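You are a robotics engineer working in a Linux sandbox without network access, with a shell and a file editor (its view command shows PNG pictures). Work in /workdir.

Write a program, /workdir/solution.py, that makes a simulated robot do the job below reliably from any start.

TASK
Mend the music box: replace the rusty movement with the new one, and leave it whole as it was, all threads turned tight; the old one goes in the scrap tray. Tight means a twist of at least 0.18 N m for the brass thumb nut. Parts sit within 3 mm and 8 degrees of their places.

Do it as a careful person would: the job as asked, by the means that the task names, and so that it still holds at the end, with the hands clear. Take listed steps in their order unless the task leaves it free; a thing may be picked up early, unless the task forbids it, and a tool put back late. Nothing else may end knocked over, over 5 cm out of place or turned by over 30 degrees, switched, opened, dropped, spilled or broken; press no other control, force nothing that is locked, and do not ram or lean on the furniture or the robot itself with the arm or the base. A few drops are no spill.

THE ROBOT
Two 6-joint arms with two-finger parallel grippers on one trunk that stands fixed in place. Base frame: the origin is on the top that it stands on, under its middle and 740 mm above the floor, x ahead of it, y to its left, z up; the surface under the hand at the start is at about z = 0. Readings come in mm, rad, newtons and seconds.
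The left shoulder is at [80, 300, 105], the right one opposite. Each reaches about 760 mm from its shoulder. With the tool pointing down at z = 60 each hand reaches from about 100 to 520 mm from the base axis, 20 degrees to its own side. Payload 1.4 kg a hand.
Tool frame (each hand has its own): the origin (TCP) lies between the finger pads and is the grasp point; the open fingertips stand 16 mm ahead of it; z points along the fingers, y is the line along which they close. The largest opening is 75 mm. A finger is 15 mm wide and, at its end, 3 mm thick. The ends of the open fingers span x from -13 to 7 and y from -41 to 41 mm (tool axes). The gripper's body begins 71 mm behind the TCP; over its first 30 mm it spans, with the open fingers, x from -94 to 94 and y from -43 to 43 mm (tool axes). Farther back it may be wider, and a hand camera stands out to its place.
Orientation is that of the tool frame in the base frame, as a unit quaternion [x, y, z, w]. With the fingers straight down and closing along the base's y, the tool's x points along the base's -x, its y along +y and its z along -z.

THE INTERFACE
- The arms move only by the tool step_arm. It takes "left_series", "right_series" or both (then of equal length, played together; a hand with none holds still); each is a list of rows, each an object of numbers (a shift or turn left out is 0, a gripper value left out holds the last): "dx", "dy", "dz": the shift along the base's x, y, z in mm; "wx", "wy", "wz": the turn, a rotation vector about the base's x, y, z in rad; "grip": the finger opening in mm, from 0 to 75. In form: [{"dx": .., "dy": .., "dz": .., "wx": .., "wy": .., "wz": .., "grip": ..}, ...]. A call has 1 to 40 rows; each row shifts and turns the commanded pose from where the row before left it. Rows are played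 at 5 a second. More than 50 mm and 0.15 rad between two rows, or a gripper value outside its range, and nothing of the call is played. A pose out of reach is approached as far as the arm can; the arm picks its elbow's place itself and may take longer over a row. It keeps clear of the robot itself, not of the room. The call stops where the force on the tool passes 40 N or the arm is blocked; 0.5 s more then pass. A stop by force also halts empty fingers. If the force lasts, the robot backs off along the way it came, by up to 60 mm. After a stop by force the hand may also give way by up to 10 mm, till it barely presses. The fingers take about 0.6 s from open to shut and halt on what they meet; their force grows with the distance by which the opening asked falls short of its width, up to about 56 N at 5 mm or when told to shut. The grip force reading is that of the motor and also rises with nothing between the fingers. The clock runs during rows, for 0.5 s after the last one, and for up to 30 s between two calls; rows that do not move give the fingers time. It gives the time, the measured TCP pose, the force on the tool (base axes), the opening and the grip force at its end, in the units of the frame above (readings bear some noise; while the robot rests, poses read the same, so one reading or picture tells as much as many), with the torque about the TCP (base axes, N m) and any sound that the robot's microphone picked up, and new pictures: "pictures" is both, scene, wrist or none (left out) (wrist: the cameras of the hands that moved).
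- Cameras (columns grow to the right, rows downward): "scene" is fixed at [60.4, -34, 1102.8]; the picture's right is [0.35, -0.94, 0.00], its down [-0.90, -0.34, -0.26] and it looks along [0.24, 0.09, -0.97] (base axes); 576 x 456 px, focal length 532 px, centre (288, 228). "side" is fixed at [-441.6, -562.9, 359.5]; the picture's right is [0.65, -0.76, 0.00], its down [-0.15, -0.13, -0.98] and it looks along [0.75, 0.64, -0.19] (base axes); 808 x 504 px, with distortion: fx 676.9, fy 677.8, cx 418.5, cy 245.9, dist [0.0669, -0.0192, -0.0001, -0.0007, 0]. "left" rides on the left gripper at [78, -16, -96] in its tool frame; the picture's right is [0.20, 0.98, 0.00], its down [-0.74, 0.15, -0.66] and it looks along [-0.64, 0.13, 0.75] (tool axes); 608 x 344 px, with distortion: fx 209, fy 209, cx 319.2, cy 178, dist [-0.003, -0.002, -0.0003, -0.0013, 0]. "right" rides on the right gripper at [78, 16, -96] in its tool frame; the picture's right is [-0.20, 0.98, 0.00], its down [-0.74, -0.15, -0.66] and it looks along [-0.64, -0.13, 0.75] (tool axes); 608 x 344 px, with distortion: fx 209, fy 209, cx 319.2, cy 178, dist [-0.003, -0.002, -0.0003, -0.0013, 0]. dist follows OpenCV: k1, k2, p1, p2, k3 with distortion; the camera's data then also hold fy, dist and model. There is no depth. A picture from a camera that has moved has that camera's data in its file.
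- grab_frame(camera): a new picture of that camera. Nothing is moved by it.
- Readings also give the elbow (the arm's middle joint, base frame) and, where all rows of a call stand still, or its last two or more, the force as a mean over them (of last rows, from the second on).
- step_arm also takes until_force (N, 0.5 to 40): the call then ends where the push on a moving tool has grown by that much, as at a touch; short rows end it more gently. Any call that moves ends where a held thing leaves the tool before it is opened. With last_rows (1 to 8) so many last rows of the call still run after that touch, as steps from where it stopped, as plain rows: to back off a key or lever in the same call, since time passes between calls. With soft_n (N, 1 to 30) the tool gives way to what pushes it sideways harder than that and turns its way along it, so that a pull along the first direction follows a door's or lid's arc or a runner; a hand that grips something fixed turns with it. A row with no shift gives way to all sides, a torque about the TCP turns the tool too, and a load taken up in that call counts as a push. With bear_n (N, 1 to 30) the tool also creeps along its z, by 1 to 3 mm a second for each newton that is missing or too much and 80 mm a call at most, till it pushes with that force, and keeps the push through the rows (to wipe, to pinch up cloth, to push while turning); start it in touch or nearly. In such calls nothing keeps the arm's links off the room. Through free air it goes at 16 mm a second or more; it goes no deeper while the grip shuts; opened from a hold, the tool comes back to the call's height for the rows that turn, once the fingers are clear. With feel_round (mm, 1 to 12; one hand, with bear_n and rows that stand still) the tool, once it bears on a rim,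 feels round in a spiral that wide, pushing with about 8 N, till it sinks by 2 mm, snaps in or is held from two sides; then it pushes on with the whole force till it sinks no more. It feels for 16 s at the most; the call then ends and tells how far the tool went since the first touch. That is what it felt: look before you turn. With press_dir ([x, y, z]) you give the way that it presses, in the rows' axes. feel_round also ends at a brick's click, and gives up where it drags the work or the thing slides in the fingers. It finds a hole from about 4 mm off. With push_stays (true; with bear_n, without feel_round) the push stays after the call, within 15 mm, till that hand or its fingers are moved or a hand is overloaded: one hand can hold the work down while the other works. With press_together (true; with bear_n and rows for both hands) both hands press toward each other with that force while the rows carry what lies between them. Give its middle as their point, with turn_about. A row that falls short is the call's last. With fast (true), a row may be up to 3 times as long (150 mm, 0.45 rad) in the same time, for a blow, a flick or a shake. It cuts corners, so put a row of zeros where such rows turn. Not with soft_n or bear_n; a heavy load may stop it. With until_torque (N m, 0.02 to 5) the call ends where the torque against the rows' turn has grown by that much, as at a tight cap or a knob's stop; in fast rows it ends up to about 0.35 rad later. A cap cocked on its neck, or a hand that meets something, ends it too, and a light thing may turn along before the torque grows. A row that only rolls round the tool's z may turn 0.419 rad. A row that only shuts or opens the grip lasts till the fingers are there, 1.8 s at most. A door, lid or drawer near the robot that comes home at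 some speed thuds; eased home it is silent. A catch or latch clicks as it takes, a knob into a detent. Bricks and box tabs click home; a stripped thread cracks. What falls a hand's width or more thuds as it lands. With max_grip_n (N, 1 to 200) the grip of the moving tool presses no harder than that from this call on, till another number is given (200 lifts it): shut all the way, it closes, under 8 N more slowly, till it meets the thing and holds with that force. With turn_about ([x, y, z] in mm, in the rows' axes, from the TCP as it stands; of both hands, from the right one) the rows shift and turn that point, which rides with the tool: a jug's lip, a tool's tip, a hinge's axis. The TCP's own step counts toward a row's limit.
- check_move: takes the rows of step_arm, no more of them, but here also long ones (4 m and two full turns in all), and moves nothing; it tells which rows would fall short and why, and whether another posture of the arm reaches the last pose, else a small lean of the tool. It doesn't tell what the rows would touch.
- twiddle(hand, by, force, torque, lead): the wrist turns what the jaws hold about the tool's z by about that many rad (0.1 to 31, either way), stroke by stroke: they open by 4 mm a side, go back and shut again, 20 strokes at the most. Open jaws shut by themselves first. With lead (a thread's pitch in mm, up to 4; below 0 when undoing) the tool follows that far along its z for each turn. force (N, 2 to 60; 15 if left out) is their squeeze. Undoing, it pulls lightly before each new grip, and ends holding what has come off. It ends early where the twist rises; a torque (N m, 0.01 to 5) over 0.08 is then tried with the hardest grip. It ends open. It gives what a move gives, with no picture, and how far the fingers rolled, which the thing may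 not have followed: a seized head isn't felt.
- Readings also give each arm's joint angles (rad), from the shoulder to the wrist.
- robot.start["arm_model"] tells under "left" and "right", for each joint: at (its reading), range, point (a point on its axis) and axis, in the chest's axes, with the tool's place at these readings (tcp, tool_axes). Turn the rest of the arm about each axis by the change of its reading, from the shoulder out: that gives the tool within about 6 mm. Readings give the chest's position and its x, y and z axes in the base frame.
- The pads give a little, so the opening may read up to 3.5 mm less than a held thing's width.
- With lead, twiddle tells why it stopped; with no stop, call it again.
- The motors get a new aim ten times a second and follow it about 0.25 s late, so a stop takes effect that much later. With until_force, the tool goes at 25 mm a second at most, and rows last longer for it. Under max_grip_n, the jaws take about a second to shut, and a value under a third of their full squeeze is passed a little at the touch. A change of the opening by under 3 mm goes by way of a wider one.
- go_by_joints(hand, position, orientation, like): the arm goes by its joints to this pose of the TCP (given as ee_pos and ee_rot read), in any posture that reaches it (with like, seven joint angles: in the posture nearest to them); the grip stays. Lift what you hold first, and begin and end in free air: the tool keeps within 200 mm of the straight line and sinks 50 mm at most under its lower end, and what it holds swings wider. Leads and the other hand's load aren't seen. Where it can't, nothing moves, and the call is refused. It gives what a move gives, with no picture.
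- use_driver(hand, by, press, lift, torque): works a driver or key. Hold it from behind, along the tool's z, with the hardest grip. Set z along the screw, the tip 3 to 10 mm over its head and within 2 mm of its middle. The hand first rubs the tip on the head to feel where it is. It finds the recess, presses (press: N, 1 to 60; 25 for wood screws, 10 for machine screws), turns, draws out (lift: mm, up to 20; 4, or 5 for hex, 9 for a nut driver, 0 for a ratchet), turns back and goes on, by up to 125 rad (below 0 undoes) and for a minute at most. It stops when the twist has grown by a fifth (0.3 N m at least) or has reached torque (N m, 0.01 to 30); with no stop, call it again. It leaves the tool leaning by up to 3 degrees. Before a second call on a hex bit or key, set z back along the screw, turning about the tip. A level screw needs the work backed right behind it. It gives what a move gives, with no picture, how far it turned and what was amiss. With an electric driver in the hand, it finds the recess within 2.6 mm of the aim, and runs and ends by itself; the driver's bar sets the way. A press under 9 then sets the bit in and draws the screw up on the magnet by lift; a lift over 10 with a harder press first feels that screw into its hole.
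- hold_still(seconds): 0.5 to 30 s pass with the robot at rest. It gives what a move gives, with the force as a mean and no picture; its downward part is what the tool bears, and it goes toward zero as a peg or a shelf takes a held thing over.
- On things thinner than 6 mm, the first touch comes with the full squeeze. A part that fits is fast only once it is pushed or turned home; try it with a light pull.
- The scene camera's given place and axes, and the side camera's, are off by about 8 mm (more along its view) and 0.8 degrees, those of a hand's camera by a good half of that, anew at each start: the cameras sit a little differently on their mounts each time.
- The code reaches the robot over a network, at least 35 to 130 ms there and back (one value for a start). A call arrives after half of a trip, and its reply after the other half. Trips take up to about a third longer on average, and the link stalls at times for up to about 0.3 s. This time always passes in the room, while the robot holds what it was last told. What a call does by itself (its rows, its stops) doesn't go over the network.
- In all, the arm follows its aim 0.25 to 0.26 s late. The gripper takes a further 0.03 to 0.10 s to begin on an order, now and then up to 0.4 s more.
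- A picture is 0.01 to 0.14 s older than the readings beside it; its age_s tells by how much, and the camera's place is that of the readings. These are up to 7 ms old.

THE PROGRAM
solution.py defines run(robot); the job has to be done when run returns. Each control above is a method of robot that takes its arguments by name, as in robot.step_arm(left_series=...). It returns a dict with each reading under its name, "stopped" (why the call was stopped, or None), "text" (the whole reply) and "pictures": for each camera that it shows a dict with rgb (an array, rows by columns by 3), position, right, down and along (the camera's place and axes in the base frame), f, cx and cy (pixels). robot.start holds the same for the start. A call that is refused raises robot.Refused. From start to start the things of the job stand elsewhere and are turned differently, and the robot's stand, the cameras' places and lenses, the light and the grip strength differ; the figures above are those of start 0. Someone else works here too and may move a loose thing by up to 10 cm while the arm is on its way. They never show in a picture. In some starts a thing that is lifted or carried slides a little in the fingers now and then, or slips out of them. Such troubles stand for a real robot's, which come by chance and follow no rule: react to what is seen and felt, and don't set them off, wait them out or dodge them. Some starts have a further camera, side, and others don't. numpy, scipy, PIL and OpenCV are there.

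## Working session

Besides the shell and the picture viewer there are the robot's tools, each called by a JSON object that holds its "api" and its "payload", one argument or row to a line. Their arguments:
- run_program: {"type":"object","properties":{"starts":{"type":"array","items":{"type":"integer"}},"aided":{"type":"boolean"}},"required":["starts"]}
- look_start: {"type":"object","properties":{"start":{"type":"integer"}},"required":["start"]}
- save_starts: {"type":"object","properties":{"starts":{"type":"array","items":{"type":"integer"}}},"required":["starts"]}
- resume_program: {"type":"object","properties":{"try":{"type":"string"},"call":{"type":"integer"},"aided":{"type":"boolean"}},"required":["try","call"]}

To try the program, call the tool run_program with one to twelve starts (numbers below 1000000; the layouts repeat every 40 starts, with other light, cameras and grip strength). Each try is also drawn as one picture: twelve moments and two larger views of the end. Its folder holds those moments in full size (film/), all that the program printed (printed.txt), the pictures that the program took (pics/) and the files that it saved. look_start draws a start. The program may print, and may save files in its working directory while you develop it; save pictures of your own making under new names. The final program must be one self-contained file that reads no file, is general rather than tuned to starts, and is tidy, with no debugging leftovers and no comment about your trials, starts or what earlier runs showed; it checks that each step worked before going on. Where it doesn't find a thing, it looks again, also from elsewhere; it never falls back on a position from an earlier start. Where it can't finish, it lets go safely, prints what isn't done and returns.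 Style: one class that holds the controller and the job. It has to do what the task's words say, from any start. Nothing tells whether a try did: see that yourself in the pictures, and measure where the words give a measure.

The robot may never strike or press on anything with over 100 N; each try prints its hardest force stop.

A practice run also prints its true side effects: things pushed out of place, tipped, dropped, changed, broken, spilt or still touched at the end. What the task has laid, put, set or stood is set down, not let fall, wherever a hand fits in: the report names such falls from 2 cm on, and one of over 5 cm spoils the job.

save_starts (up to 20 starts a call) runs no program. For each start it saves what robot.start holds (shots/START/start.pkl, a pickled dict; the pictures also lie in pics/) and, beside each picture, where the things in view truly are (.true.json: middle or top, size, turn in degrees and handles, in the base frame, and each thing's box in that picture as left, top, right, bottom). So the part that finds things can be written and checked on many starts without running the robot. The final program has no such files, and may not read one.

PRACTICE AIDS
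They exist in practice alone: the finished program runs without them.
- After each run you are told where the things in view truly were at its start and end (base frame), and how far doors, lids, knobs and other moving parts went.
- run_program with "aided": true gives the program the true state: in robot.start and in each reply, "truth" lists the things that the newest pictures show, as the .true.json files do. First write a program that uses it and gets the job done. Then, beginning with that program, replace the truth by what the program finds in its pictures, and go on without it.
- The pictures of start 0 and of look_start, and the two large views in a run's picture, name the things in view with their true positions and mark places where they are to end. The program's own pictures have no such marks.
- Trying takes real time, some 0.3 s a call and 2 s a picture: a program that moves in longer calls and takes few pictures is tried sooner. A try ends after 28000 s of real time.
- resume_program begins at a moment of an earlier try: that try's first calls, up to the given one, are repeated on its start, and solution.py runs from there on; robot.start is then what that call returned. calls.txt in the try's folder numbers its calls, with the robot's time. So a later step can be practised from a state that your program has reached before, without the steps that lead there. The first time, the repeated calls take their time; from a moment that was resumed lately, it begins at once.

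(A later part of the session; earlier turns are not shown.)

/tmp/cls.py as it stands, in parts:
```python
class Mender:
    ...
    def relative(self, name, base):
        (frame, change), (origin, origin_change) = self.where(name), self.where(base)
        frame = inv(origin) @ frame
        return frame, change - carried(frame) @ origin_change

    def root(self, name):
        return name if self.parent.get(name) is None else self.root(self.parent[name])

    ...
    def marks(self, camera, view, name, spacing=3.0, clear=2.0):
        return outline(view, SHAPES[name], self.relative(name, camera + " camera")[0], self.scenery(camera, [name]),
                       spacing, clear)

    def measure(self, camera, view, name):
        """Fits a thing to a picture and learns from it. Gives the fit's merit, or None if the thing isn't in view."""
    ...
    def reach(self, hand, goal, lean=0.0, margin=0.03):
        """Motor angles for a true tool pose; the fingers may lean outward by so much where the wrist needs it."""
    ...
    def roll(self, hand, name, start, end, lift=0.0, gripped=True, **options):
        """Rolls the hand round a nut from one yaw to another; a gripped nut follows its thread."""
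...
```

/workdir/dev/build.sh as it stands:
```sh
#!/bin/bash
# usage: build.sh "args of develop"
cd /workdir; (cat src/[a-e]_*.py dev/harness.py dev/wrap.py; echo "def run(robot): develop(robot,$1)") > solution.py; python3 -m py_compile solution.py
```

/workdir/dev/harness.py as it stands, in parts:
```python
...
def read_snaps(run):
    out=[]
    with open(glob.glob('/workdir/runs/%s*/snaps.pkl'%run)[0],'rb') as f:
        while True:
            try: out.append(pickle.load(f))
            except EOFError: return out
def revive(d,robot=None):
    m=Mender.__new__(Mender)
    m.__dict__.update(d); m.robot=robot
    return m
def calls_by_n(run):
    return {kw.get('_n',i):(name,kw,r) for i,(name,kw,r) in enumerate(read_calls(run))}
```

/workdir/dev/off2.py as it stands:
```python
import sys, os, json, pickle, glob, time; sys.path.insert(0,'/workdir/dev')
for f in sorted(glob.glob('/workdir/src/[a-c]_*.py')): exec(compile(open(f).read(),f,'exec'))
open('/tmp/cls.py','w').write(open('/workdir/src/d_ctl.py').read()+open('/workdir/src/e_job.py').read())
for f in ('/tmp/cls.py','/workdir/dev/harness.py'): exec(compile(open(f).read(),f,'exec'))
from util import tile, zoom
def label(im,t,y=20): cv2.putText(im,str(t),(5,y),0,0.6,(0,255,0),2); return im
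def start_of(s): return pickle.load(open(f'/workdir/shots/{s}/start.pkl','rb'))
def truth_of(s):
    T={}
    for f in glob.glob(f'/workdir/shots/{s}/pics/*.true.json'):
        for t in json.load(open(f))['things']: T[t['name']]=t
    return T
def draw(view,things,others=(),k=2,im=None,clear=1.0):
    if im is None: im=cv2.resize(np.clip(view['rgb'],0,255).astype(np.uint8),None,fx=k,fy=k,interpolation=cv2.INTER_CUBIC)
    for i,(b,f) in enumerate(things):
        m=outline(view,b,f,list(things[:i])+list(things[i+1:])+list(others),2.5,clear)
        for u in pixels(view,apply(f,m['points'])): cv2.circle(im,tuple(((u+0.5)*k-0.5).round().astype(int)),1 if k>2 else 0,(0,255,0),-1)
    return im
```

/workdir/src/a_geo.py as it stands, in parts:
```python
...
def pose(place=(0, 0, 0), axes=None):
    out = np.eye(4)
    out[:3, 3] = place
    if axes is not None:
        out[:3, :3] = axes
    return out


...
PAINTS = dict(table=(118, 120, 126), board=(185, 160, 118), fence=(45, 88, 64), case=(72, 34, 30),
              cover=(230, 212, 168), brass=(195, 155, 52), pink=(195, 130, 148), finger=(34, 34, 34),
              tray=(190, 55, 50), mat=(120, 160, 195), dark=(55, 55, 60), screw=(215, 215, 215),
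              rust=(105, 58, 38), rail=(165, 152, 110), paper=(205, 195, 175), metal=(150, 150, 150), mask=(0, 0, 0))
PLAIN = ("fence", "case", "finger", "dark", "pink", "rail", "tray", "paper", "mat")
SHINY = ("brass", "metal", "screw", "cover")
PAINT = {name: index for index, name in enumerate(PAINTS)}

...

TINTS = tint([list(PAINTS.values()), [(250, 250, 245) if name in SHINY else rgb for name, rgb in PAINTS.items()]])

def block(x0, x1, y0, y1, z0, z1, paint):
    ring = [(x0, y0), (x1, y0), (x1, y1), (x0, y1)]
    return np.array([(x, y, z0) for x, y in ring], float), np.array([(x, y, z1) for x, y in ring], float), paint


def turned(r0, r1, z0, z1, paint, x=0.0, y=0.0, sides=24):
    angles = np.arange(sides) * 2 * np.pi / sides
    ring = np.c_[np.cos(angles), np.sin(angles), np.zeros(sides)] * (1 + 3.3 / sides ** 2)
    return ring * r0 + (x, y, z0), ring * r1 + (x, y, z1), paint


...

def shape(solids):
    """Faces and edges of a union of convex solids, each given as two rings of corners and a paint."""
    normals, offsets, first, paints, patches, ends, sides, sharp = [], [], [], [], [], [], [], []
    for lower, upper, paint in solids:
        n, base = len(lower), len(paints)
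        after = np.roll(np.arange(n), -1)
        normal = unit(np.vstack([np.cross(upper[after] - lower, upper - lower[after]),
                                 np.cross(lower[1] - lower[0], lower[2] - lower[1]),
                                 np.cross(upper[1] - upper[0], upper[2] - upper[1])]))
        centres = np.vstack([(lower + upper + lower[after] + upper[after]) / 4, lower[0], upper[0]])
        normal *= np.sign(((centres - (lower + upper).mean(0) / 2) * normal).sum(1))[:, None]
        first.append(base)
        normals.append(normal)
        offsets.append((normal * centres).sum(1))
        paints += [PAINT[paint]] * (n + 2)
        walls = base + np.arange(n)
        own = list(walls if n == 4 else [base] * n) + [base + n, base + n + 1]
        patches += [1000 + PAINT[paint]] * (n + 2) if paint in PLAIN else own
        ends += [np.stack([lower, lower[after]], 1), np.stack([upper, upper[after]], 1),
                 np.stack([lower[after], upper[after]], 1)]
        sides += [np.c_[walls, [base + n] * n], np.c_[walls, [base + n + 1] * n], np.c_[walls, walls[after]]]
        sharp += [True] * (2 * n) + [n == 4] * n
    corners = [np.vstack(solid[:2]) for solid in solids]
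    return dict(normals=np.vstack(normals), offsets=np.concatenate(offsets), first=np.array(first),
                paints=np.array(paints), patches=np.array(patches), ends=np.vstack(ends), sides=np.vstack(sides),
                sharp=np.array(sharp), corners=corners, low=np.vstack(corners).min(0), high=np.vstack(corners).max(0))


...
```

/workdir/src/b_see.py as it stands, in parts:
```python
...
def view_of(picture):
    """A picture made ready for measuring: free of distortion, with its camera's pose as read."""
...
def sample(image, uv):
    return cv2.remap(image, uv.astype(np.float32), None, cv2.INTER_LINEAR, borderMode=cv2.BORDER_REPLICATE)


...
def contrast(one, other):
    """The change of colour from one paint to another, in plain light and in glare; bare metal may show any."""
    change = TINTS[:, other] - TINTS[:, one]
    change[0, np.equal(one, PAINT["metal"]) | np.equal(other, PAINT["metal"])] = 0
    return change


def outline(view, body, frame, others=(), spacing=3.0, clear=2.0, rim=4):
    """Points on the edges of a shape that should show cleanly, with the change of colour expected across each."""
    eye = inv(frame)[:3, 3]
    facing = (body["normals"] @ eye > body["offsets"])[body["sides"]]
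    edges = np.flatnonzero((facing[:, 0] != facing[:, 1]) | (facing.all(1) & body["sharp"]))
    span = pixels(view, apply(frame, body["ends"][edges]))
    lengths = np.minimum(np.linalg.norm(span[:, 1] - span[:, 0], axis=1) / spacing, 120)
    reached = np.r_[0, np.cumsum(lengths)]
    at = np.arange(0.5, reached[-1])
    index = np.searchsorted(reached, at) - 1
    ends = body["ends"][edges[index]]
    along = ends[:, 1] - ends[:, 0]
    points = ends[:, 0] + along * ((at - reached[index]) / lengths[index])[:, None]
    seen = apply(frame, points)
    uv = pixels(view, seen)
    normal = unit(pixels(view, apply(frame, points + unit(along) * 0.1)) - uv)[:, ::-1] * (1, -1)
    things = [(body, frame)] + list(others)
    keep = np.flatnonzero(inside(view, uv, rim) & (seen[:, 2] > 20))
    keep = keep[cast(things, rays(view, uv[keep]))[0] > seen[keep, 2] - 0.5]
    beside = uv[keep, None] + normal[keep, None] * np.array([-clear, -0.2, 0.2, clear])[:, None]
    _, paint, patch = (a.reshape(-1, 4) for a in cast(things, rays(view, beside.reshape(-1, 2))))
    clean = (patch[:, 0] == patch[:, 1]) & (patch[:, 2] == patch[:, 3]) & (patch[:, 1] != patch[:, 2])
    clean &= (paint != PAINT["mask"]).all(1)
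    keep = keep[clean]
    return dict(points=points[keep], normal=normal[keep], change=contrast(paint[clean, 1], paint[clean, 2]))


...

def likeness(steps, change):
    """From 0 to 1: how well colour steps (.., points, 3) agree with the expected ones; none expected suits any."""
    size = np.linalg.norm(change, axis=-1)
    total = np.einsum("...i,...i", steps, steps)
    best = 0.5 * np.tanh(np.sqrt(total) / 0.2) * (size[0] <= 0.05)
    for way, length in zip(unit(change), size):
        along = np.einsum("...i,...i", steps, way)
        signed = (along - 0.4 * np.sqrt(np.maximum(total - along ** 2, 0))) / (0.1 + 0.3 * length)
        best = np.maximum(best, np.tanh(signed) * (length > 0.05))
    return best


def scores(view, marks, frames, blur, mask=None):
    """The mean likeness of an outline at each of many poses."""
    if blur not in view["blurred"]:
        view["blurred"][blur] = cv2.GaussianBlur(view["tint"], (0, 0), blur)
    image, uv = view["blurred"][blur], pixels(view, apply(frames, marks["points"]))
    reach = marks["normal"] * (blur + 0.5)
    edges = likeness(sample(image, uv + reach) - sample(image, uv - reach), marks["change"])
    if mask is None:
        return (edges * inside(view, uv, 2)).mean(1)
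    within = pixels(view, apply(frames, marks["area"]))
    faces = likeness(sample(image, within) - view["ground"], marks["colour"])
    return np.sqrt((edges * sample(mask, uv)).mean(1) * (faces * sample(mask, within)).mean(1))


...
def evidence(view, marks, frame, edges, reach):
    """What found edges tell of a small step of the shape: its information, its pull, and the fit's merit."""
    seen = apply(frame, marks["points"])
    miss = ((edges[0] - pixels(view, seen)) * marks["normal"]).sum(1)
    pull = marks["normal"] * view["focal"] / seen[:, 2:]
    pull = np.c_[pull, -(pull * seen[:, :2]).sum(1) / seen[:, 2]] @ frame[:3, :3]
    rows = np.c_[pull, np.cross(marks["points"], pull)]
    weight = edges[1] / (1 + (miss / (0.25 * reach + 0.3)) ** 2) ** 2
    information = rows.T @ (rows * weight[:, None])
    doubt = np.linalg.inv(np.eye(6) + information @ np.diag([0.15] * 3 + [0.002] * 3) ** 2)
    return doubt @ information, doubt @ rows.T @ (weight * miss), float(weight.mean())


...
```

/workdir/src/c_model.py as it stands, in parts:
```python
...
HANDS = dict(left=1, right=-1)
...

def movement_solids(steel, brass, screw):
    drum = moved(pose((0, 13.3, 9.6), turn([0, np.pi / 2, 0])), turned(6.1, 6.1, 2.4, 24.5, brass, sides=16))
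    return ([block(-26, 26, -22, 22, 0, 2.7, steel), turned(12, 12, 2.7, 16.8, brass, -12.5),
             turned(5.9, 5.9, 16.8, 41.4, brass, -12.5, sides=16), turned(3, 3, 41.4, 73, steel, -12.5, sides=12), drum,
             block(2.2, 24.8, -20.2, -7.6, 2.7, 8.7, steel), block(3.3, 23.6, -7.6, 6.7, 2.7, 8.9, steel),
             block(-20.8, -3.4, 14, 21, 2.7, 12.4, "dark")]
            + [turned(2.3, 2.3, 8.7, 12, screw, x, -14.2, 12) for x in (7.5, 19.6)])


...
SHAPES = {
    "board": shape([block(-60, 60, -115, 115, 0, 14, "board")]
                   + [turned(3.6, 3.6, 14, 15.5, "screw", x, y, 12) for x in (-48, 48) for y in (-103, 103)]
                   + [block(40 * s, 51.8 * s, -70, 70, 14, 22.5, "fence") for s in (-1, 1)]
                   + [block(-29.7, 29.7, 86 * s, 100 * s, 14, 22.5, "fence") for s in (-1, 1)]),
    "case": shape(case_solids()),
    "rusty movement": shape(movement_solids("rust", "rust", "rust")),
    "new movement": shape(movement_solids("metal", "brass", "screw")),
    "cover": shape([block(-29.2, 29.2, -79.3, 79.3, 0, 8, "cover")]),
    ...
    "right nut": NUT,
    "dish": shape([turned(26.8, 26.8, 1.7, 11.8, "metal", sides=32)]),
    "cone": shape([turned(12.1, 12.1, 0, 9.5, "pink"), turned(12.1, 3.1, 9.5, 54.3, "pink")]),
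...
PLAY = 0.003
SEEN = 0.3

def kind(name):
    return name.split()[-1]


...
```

View /workdir/v/a.png

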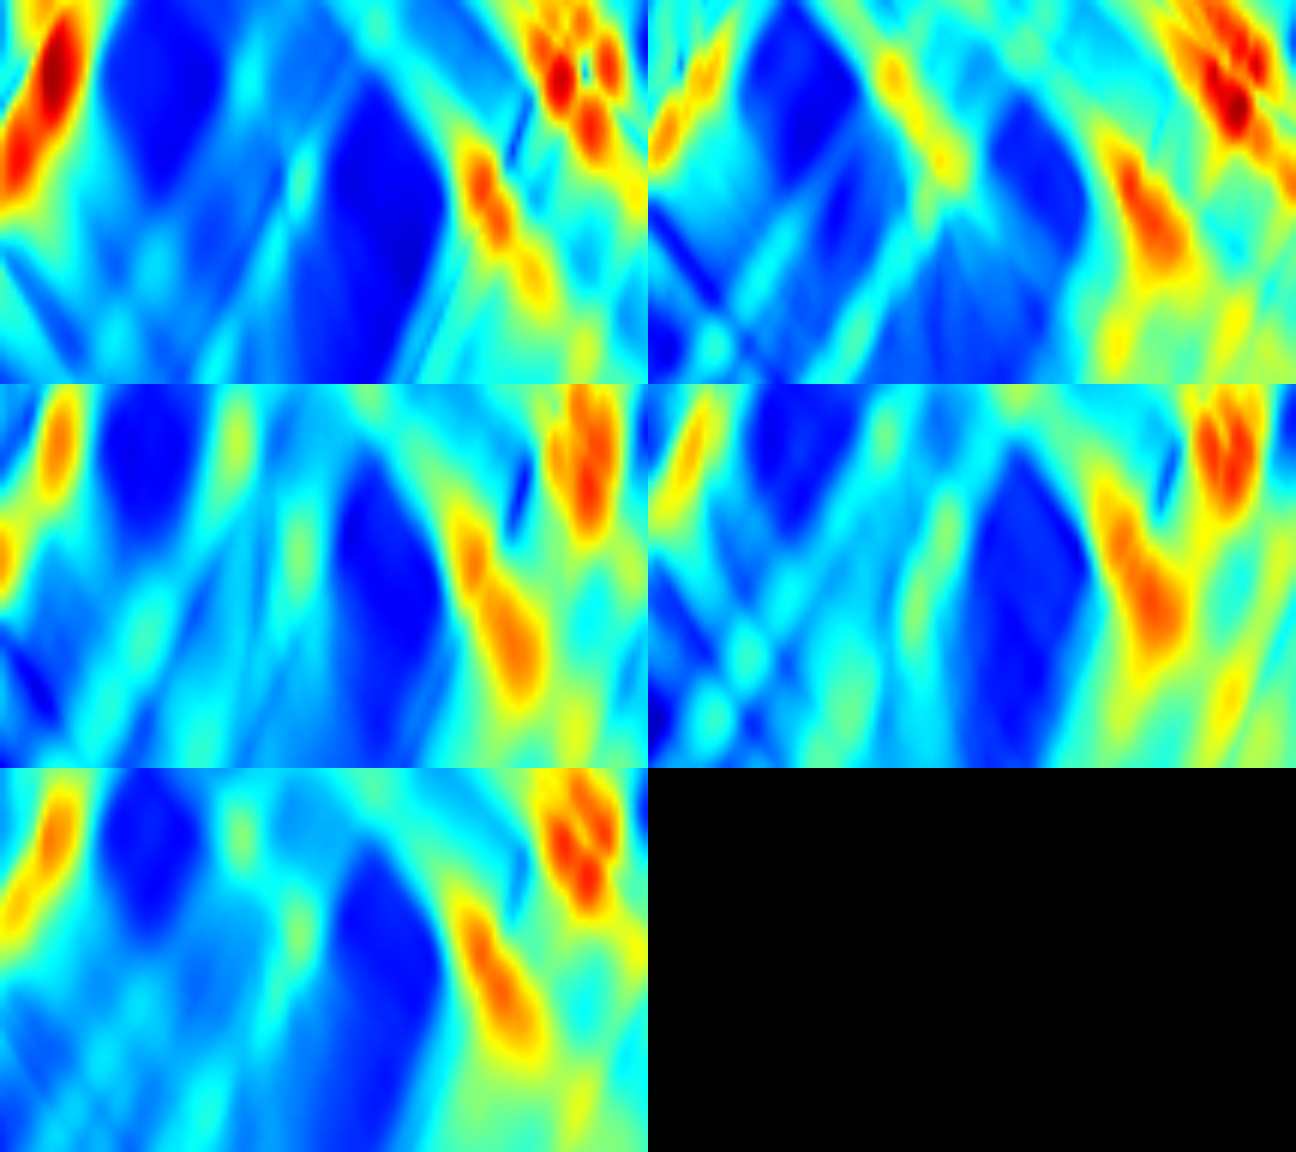

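```bash
cd /workdir; export OMP_NUM_THREADS=1 OPENBLAS_NUM_THREADS=1; python3 - <<'E'
def sub(p,*pairs):
    s=open(p).read()
    for a,b in zip(pairs[::2],pairs[1::2]):
        assert s.count(a)==1,(p,a,s.count(a)); s=s.replace(a,b)
    open(p,'w').write(s)
open('/workdir/dev/sub.py','w').write('''def sub(p,*pairs):
    p='/workdir/src/'+{'a':'a_geo','b':'b_see','c':'c_model','d':'d_ctl','e':'e_job','f':'f_run'}[p]+'.py'; s=open(p).read()
    for a,b in zip(pairs[::2],pairs[1::2]):
        assert s.count(a)==1,(p,a,s.count(a)); s=s.replace(a,b)
    open(p,'w').write(s)
def cut(p,start,end,new):
    p='/workdir/src/'+{'a':'a_geo','b':'b_see','c':'c_model','d':'d_ctl','e':'e_job','f':'f_run'}[p]+'.py'; s=open(p).read()
    assert s.count(start)==1,(start,s.count(start)); i=s.index(start); j=s.index(end,i+1) if end else len(s); open(p,'w').write(s[:i]+new+s[j:])
''')
exec(open('/workdir/dev/sub.py').read())
sub('a','''paper=(205, 195, 175), metal=(150, 150, 150), mask=(0, 0, 0))''','''paper=(205, 195, 175), metal=(150, 150, 150),
              plate=(150, 150, 150), mask=(0, 0, 0))''',
'''"tray", "paper", "mat")
SHINY = ("brass", "metal", "screw", "cover")
PAINT = {name: index for index, name in enumerate(PAINTS)}''','''"tray", "paper", "mat", "rust", "plate")
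SHINY = ("brass", "metal", "plate", "screw", "cover")
PAINT = {name: index for index, name in enumerate(PAINTS)}
BARE = (PAINT["metal"], PAINT["plate"])''',
'''def shape(solids):
    """Faces and edges of a union of convex solids, each given as two rings of corners and a paint."""''','''def shape(solids, rings=()):
    """Faces and edges of a union of convex solids, each given as two rings of corners and a paint.
    Further rings, each a radius and a height, are lines that show in the top of the last solid."""''',
'''    corners = [np.vstack(solid[:2]) for solid in solids]
''','''    solid_edges = len(sharp)
    for size, height in rings:
        ring = turned(size, size, height, height, "")[0]
        ends.append(np.stack([ring, np.roll(ring, -1, 0)], 1))
        sides.append(np.full((len(ring), 2), len(paints) - 1))
        sharp += [True] * len(ring)
    corners = [np.vstack(solid[:2]) for solid in solids]
''',
'''                sharp=np.array(sharp), corners=corners, low''','''                sharp=np.array(sharp), drawn=np.arange(len(sharp)) >= solid_edges,
                corners=corners, low''')
sub('b','''change[0, np.equal(one, PAINT["metal"]) | np.equal(other, PAINT["metal"])] = 0''','''change[0, np.isin(one, BARE) | np.isin(other, BARE)] = 0''',
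'''    things = [(body, frame)] + list(others)
''','''    things, drawn = [(body, frame)] + list(others), body["drawn"][edges[index]]
''',
'''> seen[keep, 2] - 0.5]''','''> seen[keep, 2] - 0.5 - 8 * drawn[keep]]''',
'''    clean &= (paint != PAINT["mask"]).all(1)
''','''    clean = (clean | drawn[keep]) & (paint != PAINT["mask"]).all(1)
''',
'''def likeness(steps, change):
    """From 0 to 1: how well colour steps (.., points, 3) agree with the expected ones; none expected suits any."""
''','''def utmost(change):
    """The mean likeness that a perfect match can be counted on to reach."""
    return np.where(np.linalg.norm(change[0], axis=-1) > 0.05, 1.0, 0.6).mean()


def likeness(steps, change):
    """From 0 to 1: how well colour steps (.., points, 3) agree with the expected ones; none expected suits any."""
''',
'''    return np.sqrt((edges * sample(mask, uv)).mean(1) * (faces * sample(mask, within)).mean(1))''',
'''    return np.sqrt((edges * sample(mask, uv)).mean(1) * (faces * sample(mask, within)).mean(1)
                   / (utmost(marks["change"]) * utmost(marks["colour"])))''',
'''float(weight.mean())''','''float(weight.mean() / utmost(marks["change"]))''')
sub('c','''def movement_solids(steel, brass, screw):''','''def movement_solids(plate, steel, brass, screw):''','''block(-26, 26, -22, 22, 0, 2.7, steel)''','''block(-26, 26, -22, 22, 0, 2.7, plate)''',
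'''movement_solids("rust", "rust", "rust")''','''movement_solids("rust", "rust", "rust", "rust")''','''movement_solids("metal", "brass", "screw")''','''movement_solids("plate", "metal", "brass", "screw")''',
'''shape([turned(26.8, 26.8, 1.7, 11.8, "metal", sides=32)])''','''shape([turned(26.6, 26.6, 1.2, 11.3, "metal", sides=32)], [(22.3, 6.5), (12, 12), (4, 12)])''','SEEN = 0.3','SEEN = 0.22')
E
cat > dev/merits.py <<'E'
exec(open('/workdir/dev/off2.py').read())
import copy
out={}
for run in sys.argv[1:]:
    C=calls_by_n(run); S=read_snaps(run); seen=set()
    for n,tag,d in S:
        if tag!='look' or n in seen: continue
        seen.add(n); m=revive(d); cam=C[n][1]['camera']; v=view_of(C[n][2]['pictures'][cam]); m.learn=lambda *a: None
        for name in SHAPES:
            if name in('mat','leaflet') or name not in m.frames: continue
            f=m.relative(name,cam+' camera')[0]
            if np.linalg.norm(f[:3,3])>260: continue
            where='hand' if m.root(name) in HANDS else 'box' if m.root(name)=='board' else 'table'
            q=m.measure(cam,v,name)
            if q is None: continue
            keep=m.frames[name]; m.frames[name]=pose((0,9,0))@keep; a=m.measure(cam,v,name); m.frames[name]=keep
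            out.setdefault((name if 'mov' in name else kind(name),where),[]).append((q,a or 0,n))
for k,v in sorted(out.items()):
    v=np.array(v); print(k,len(v),'present',np.percentile(v[:,0],[0,20,50,100]),'worst at',int(v[v[:,0].argmin(),2]),'| 9 mm off',np.percentile(v[:,1],[50,80,100]))
E
python3 dev/merits.py 014_start38 014_start1 015
```

```text
('board', 'box') 48 present [0.16 0.45 0.5  0.6 ] worst at 41 | 9 mm off [0.26 0.45 0.51]
('case', 'box') 45 present [0.05 0.27 0.4  0.7 ] worst at 18 | 9 mm off [0.15 0.19 0.61]
('cone', 'box') 9 present [0.28 0.31 0.42 0.6 ] worst at 14 | 9 mm off [0.04 0.07 0.14]
('cone', 'hand') 4 present [0.2  0.26 0.34 0.46] worst at 24 | 9 mm off [0.01 0.01 0.01]
('cone', 'table') 5 present [0.26 0.29 0.39 0.62] worst at 37 | 9 mm off [0.   0.01 0.05]
('cover', 'box') 37 present [0.15 0.51 0.61 0.78] worst at 41 | 9 mm off [0.43 0.6  0.78]
('cover', 'hand') 2 present [0.74 0.77 0.82 0.9 ] worst at 171 | 9 mm off [0.13 0.15 0.16]
('cover', 'table') 1 present [0.8 0.8 0.8 0.8] worst at 178 | 9 mm off [0.06 0.06 0.06]
('dish', 'box') 17 present [0.2  0.26 0.29 0.34] worst at 12 | 9 mm off [0.12 0.13 0.19]
('dish', 'hand') 4 present [0.33 0.34 0.38 0.46] worst at 37 | 9 mm off [0.1  0.11 0.12]
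('dish', 'table') 8 present [0.28 0.3  0.34 0.45] worst at 41 | 9 mm off [0.23 0.32 0.35]
('new movement', 'table') 29 present [0.34 0.46 0.51 0.85] worst at 154 | 9 mm off [0.49 0.52 0.6 ]
('nut', 'box') 40 present [0.19 0.32 0.41 0.59] worst at 41 | 9 mm off [0.05 0.07 0.11]
('nut', 'hand') 8 present [0.4  0.48 0.5  0.56] worst at 154 | 9 mm off [0.05 0.06 0.07]
('nut', 'table') 3 present [0.44 0.45 0.46 0.56] worst at 102 | 9 mm off [0.04 0.06 0.07]
('rusty movement', 'box') 13 present [0.17 0.27 0.41 0.63] worst at 181 | 9 mm off [0.03 0.04 0.08]
('rusty movement', 'hand') 3 present [0.38 0.39 0.4  0.45] worst at 190 | 9 mm off [0.35 0.38 0.4 ]
('rusty movement', 'table') 1 present [0.26 0.26 0.26 0.26] worst at 194 | 9 mm off [0.28 0.28 0.28]
('tray', 'table') 4 present [0.38 0.46 0.53 0.56] worst at 154 | 9 mm off [0.26 0.42 0.55]
```

```bash
cd /workdir; export OMP_NUM_THREADS=1 OPENBLAS_NUM_THREADS=1; python3 - <<'E'
exec(open('/workdir/dev/sub.py').read())
sub('a','''SHINY = ("brass", "metal", "plate", "screw", "cover")
''','''OTHER_LIGHT = dict(PAINTS, pink=(120, 78, 92), **dict.fromkeys(("brass", "metal", "plate", "screw", "cover"), (250, 250, 245)))
''','''[(250, 250, 245) if name in SHINY else rgb for name, rgb in PAINTS.items()]])''','''list(OTHER_LIGHT.values())])''')
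sub('b','in plain light and in glare;','in plain light and in glare or shade;')
E
python3 dev/merits.py 014_start38 014_start1 | grep cone;  dev/build.sh "resume=('015',194)"
```

```text
('cone', 'box') 9 present [0.26 0.32 0.36 0.58] worst at 14 | 9 mm off [0.04 0.07 0.12]
('cone', 'hand') 4 present [0.51 0.6  0.68 0.76] worst at 24 | 9 mm off [0.01 0.01 0.01]
('cone', 'table') 5 present [0.31 0.31 0.42 0.62] worst at 37 | 9 mm off [0.01 0.02 0.05]
```

{"api": "resume_program", "payload": {
  "try": "015_start38",
  "call": 194,
  "aided": true
}}

```text
start 38: the program ran to its end; ended at 927 s after 261 calls; force stops 0; side effects: none; picture: runs/016_start38/film.png
truly, at the start (base frame, mm): new movement middle [116.0, 144.0, 37.0], turned 163.0 degrees; pale wooden cover middle [240.0, 180.0, 58.0], turned -90.0 degrees; silver ring dish middle [240.0, 180.0, 70.0], turned -90.0 degrees; pink ring cone middle [240.0, 180.0, 103.0], turned -90.0 degrees; brass thumb nut middle [240.0, 247.0, 69.0], turned -90.0 degrees; brass thumb nut middle [240.0, 113.0, 69.0], turned -90.0 degrees; music scrap top [360.0, -58.0, 4.0], turned -105.0 degrees; leaflet middle [437.0, 264.0, 133.0], turned -79.0 degrees; music box case middle [240.0, 180.0, 44.0], turned -90.0 degrees; scrap tray middle [360.0, -58.0, 11.0], turned -105.0 degrees; blue parts mat middle [190.0, -30.0, 3.0], turned -90.0 degrees; white stock tub middle [568.0, -644.0, 35.0], turned -90.0 degrees
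truly, at the end (base frame, mm): new movement middle [240.0, 166.0, 59.0], turned -91.0 degrees; pale wooden cover middle [240.0, 180.0, 58.0], turned -90.0 degrees; silver ring dish middle [240.0, 179.0, 69.0], turned 89.0 degrees; pink ring cone middle [240.0, 179.0, 103.0], turned -89.0 degrees; brass thumb nut middle [241.0, 247.0, 69.0], turned 51.0 degrees; brass thumb nut middle [239.0, 113.0, 69.0], turned 59.0 degrees; rusty movement middle [361.0, -59.0, 41.0], turned -16.0 degrees; music scrap top [360.0, -58.0, 4.0], turned -105.0 degrees; music box case middle [240.0, 180.0, 44.0], turned -91.0 degrees; leaflet middle [437.0, 264.0, 133.0], turned -79.0 degrees; white stock tub middle [568.0, -644.0, 35.0], turned -90.0 degrees
```

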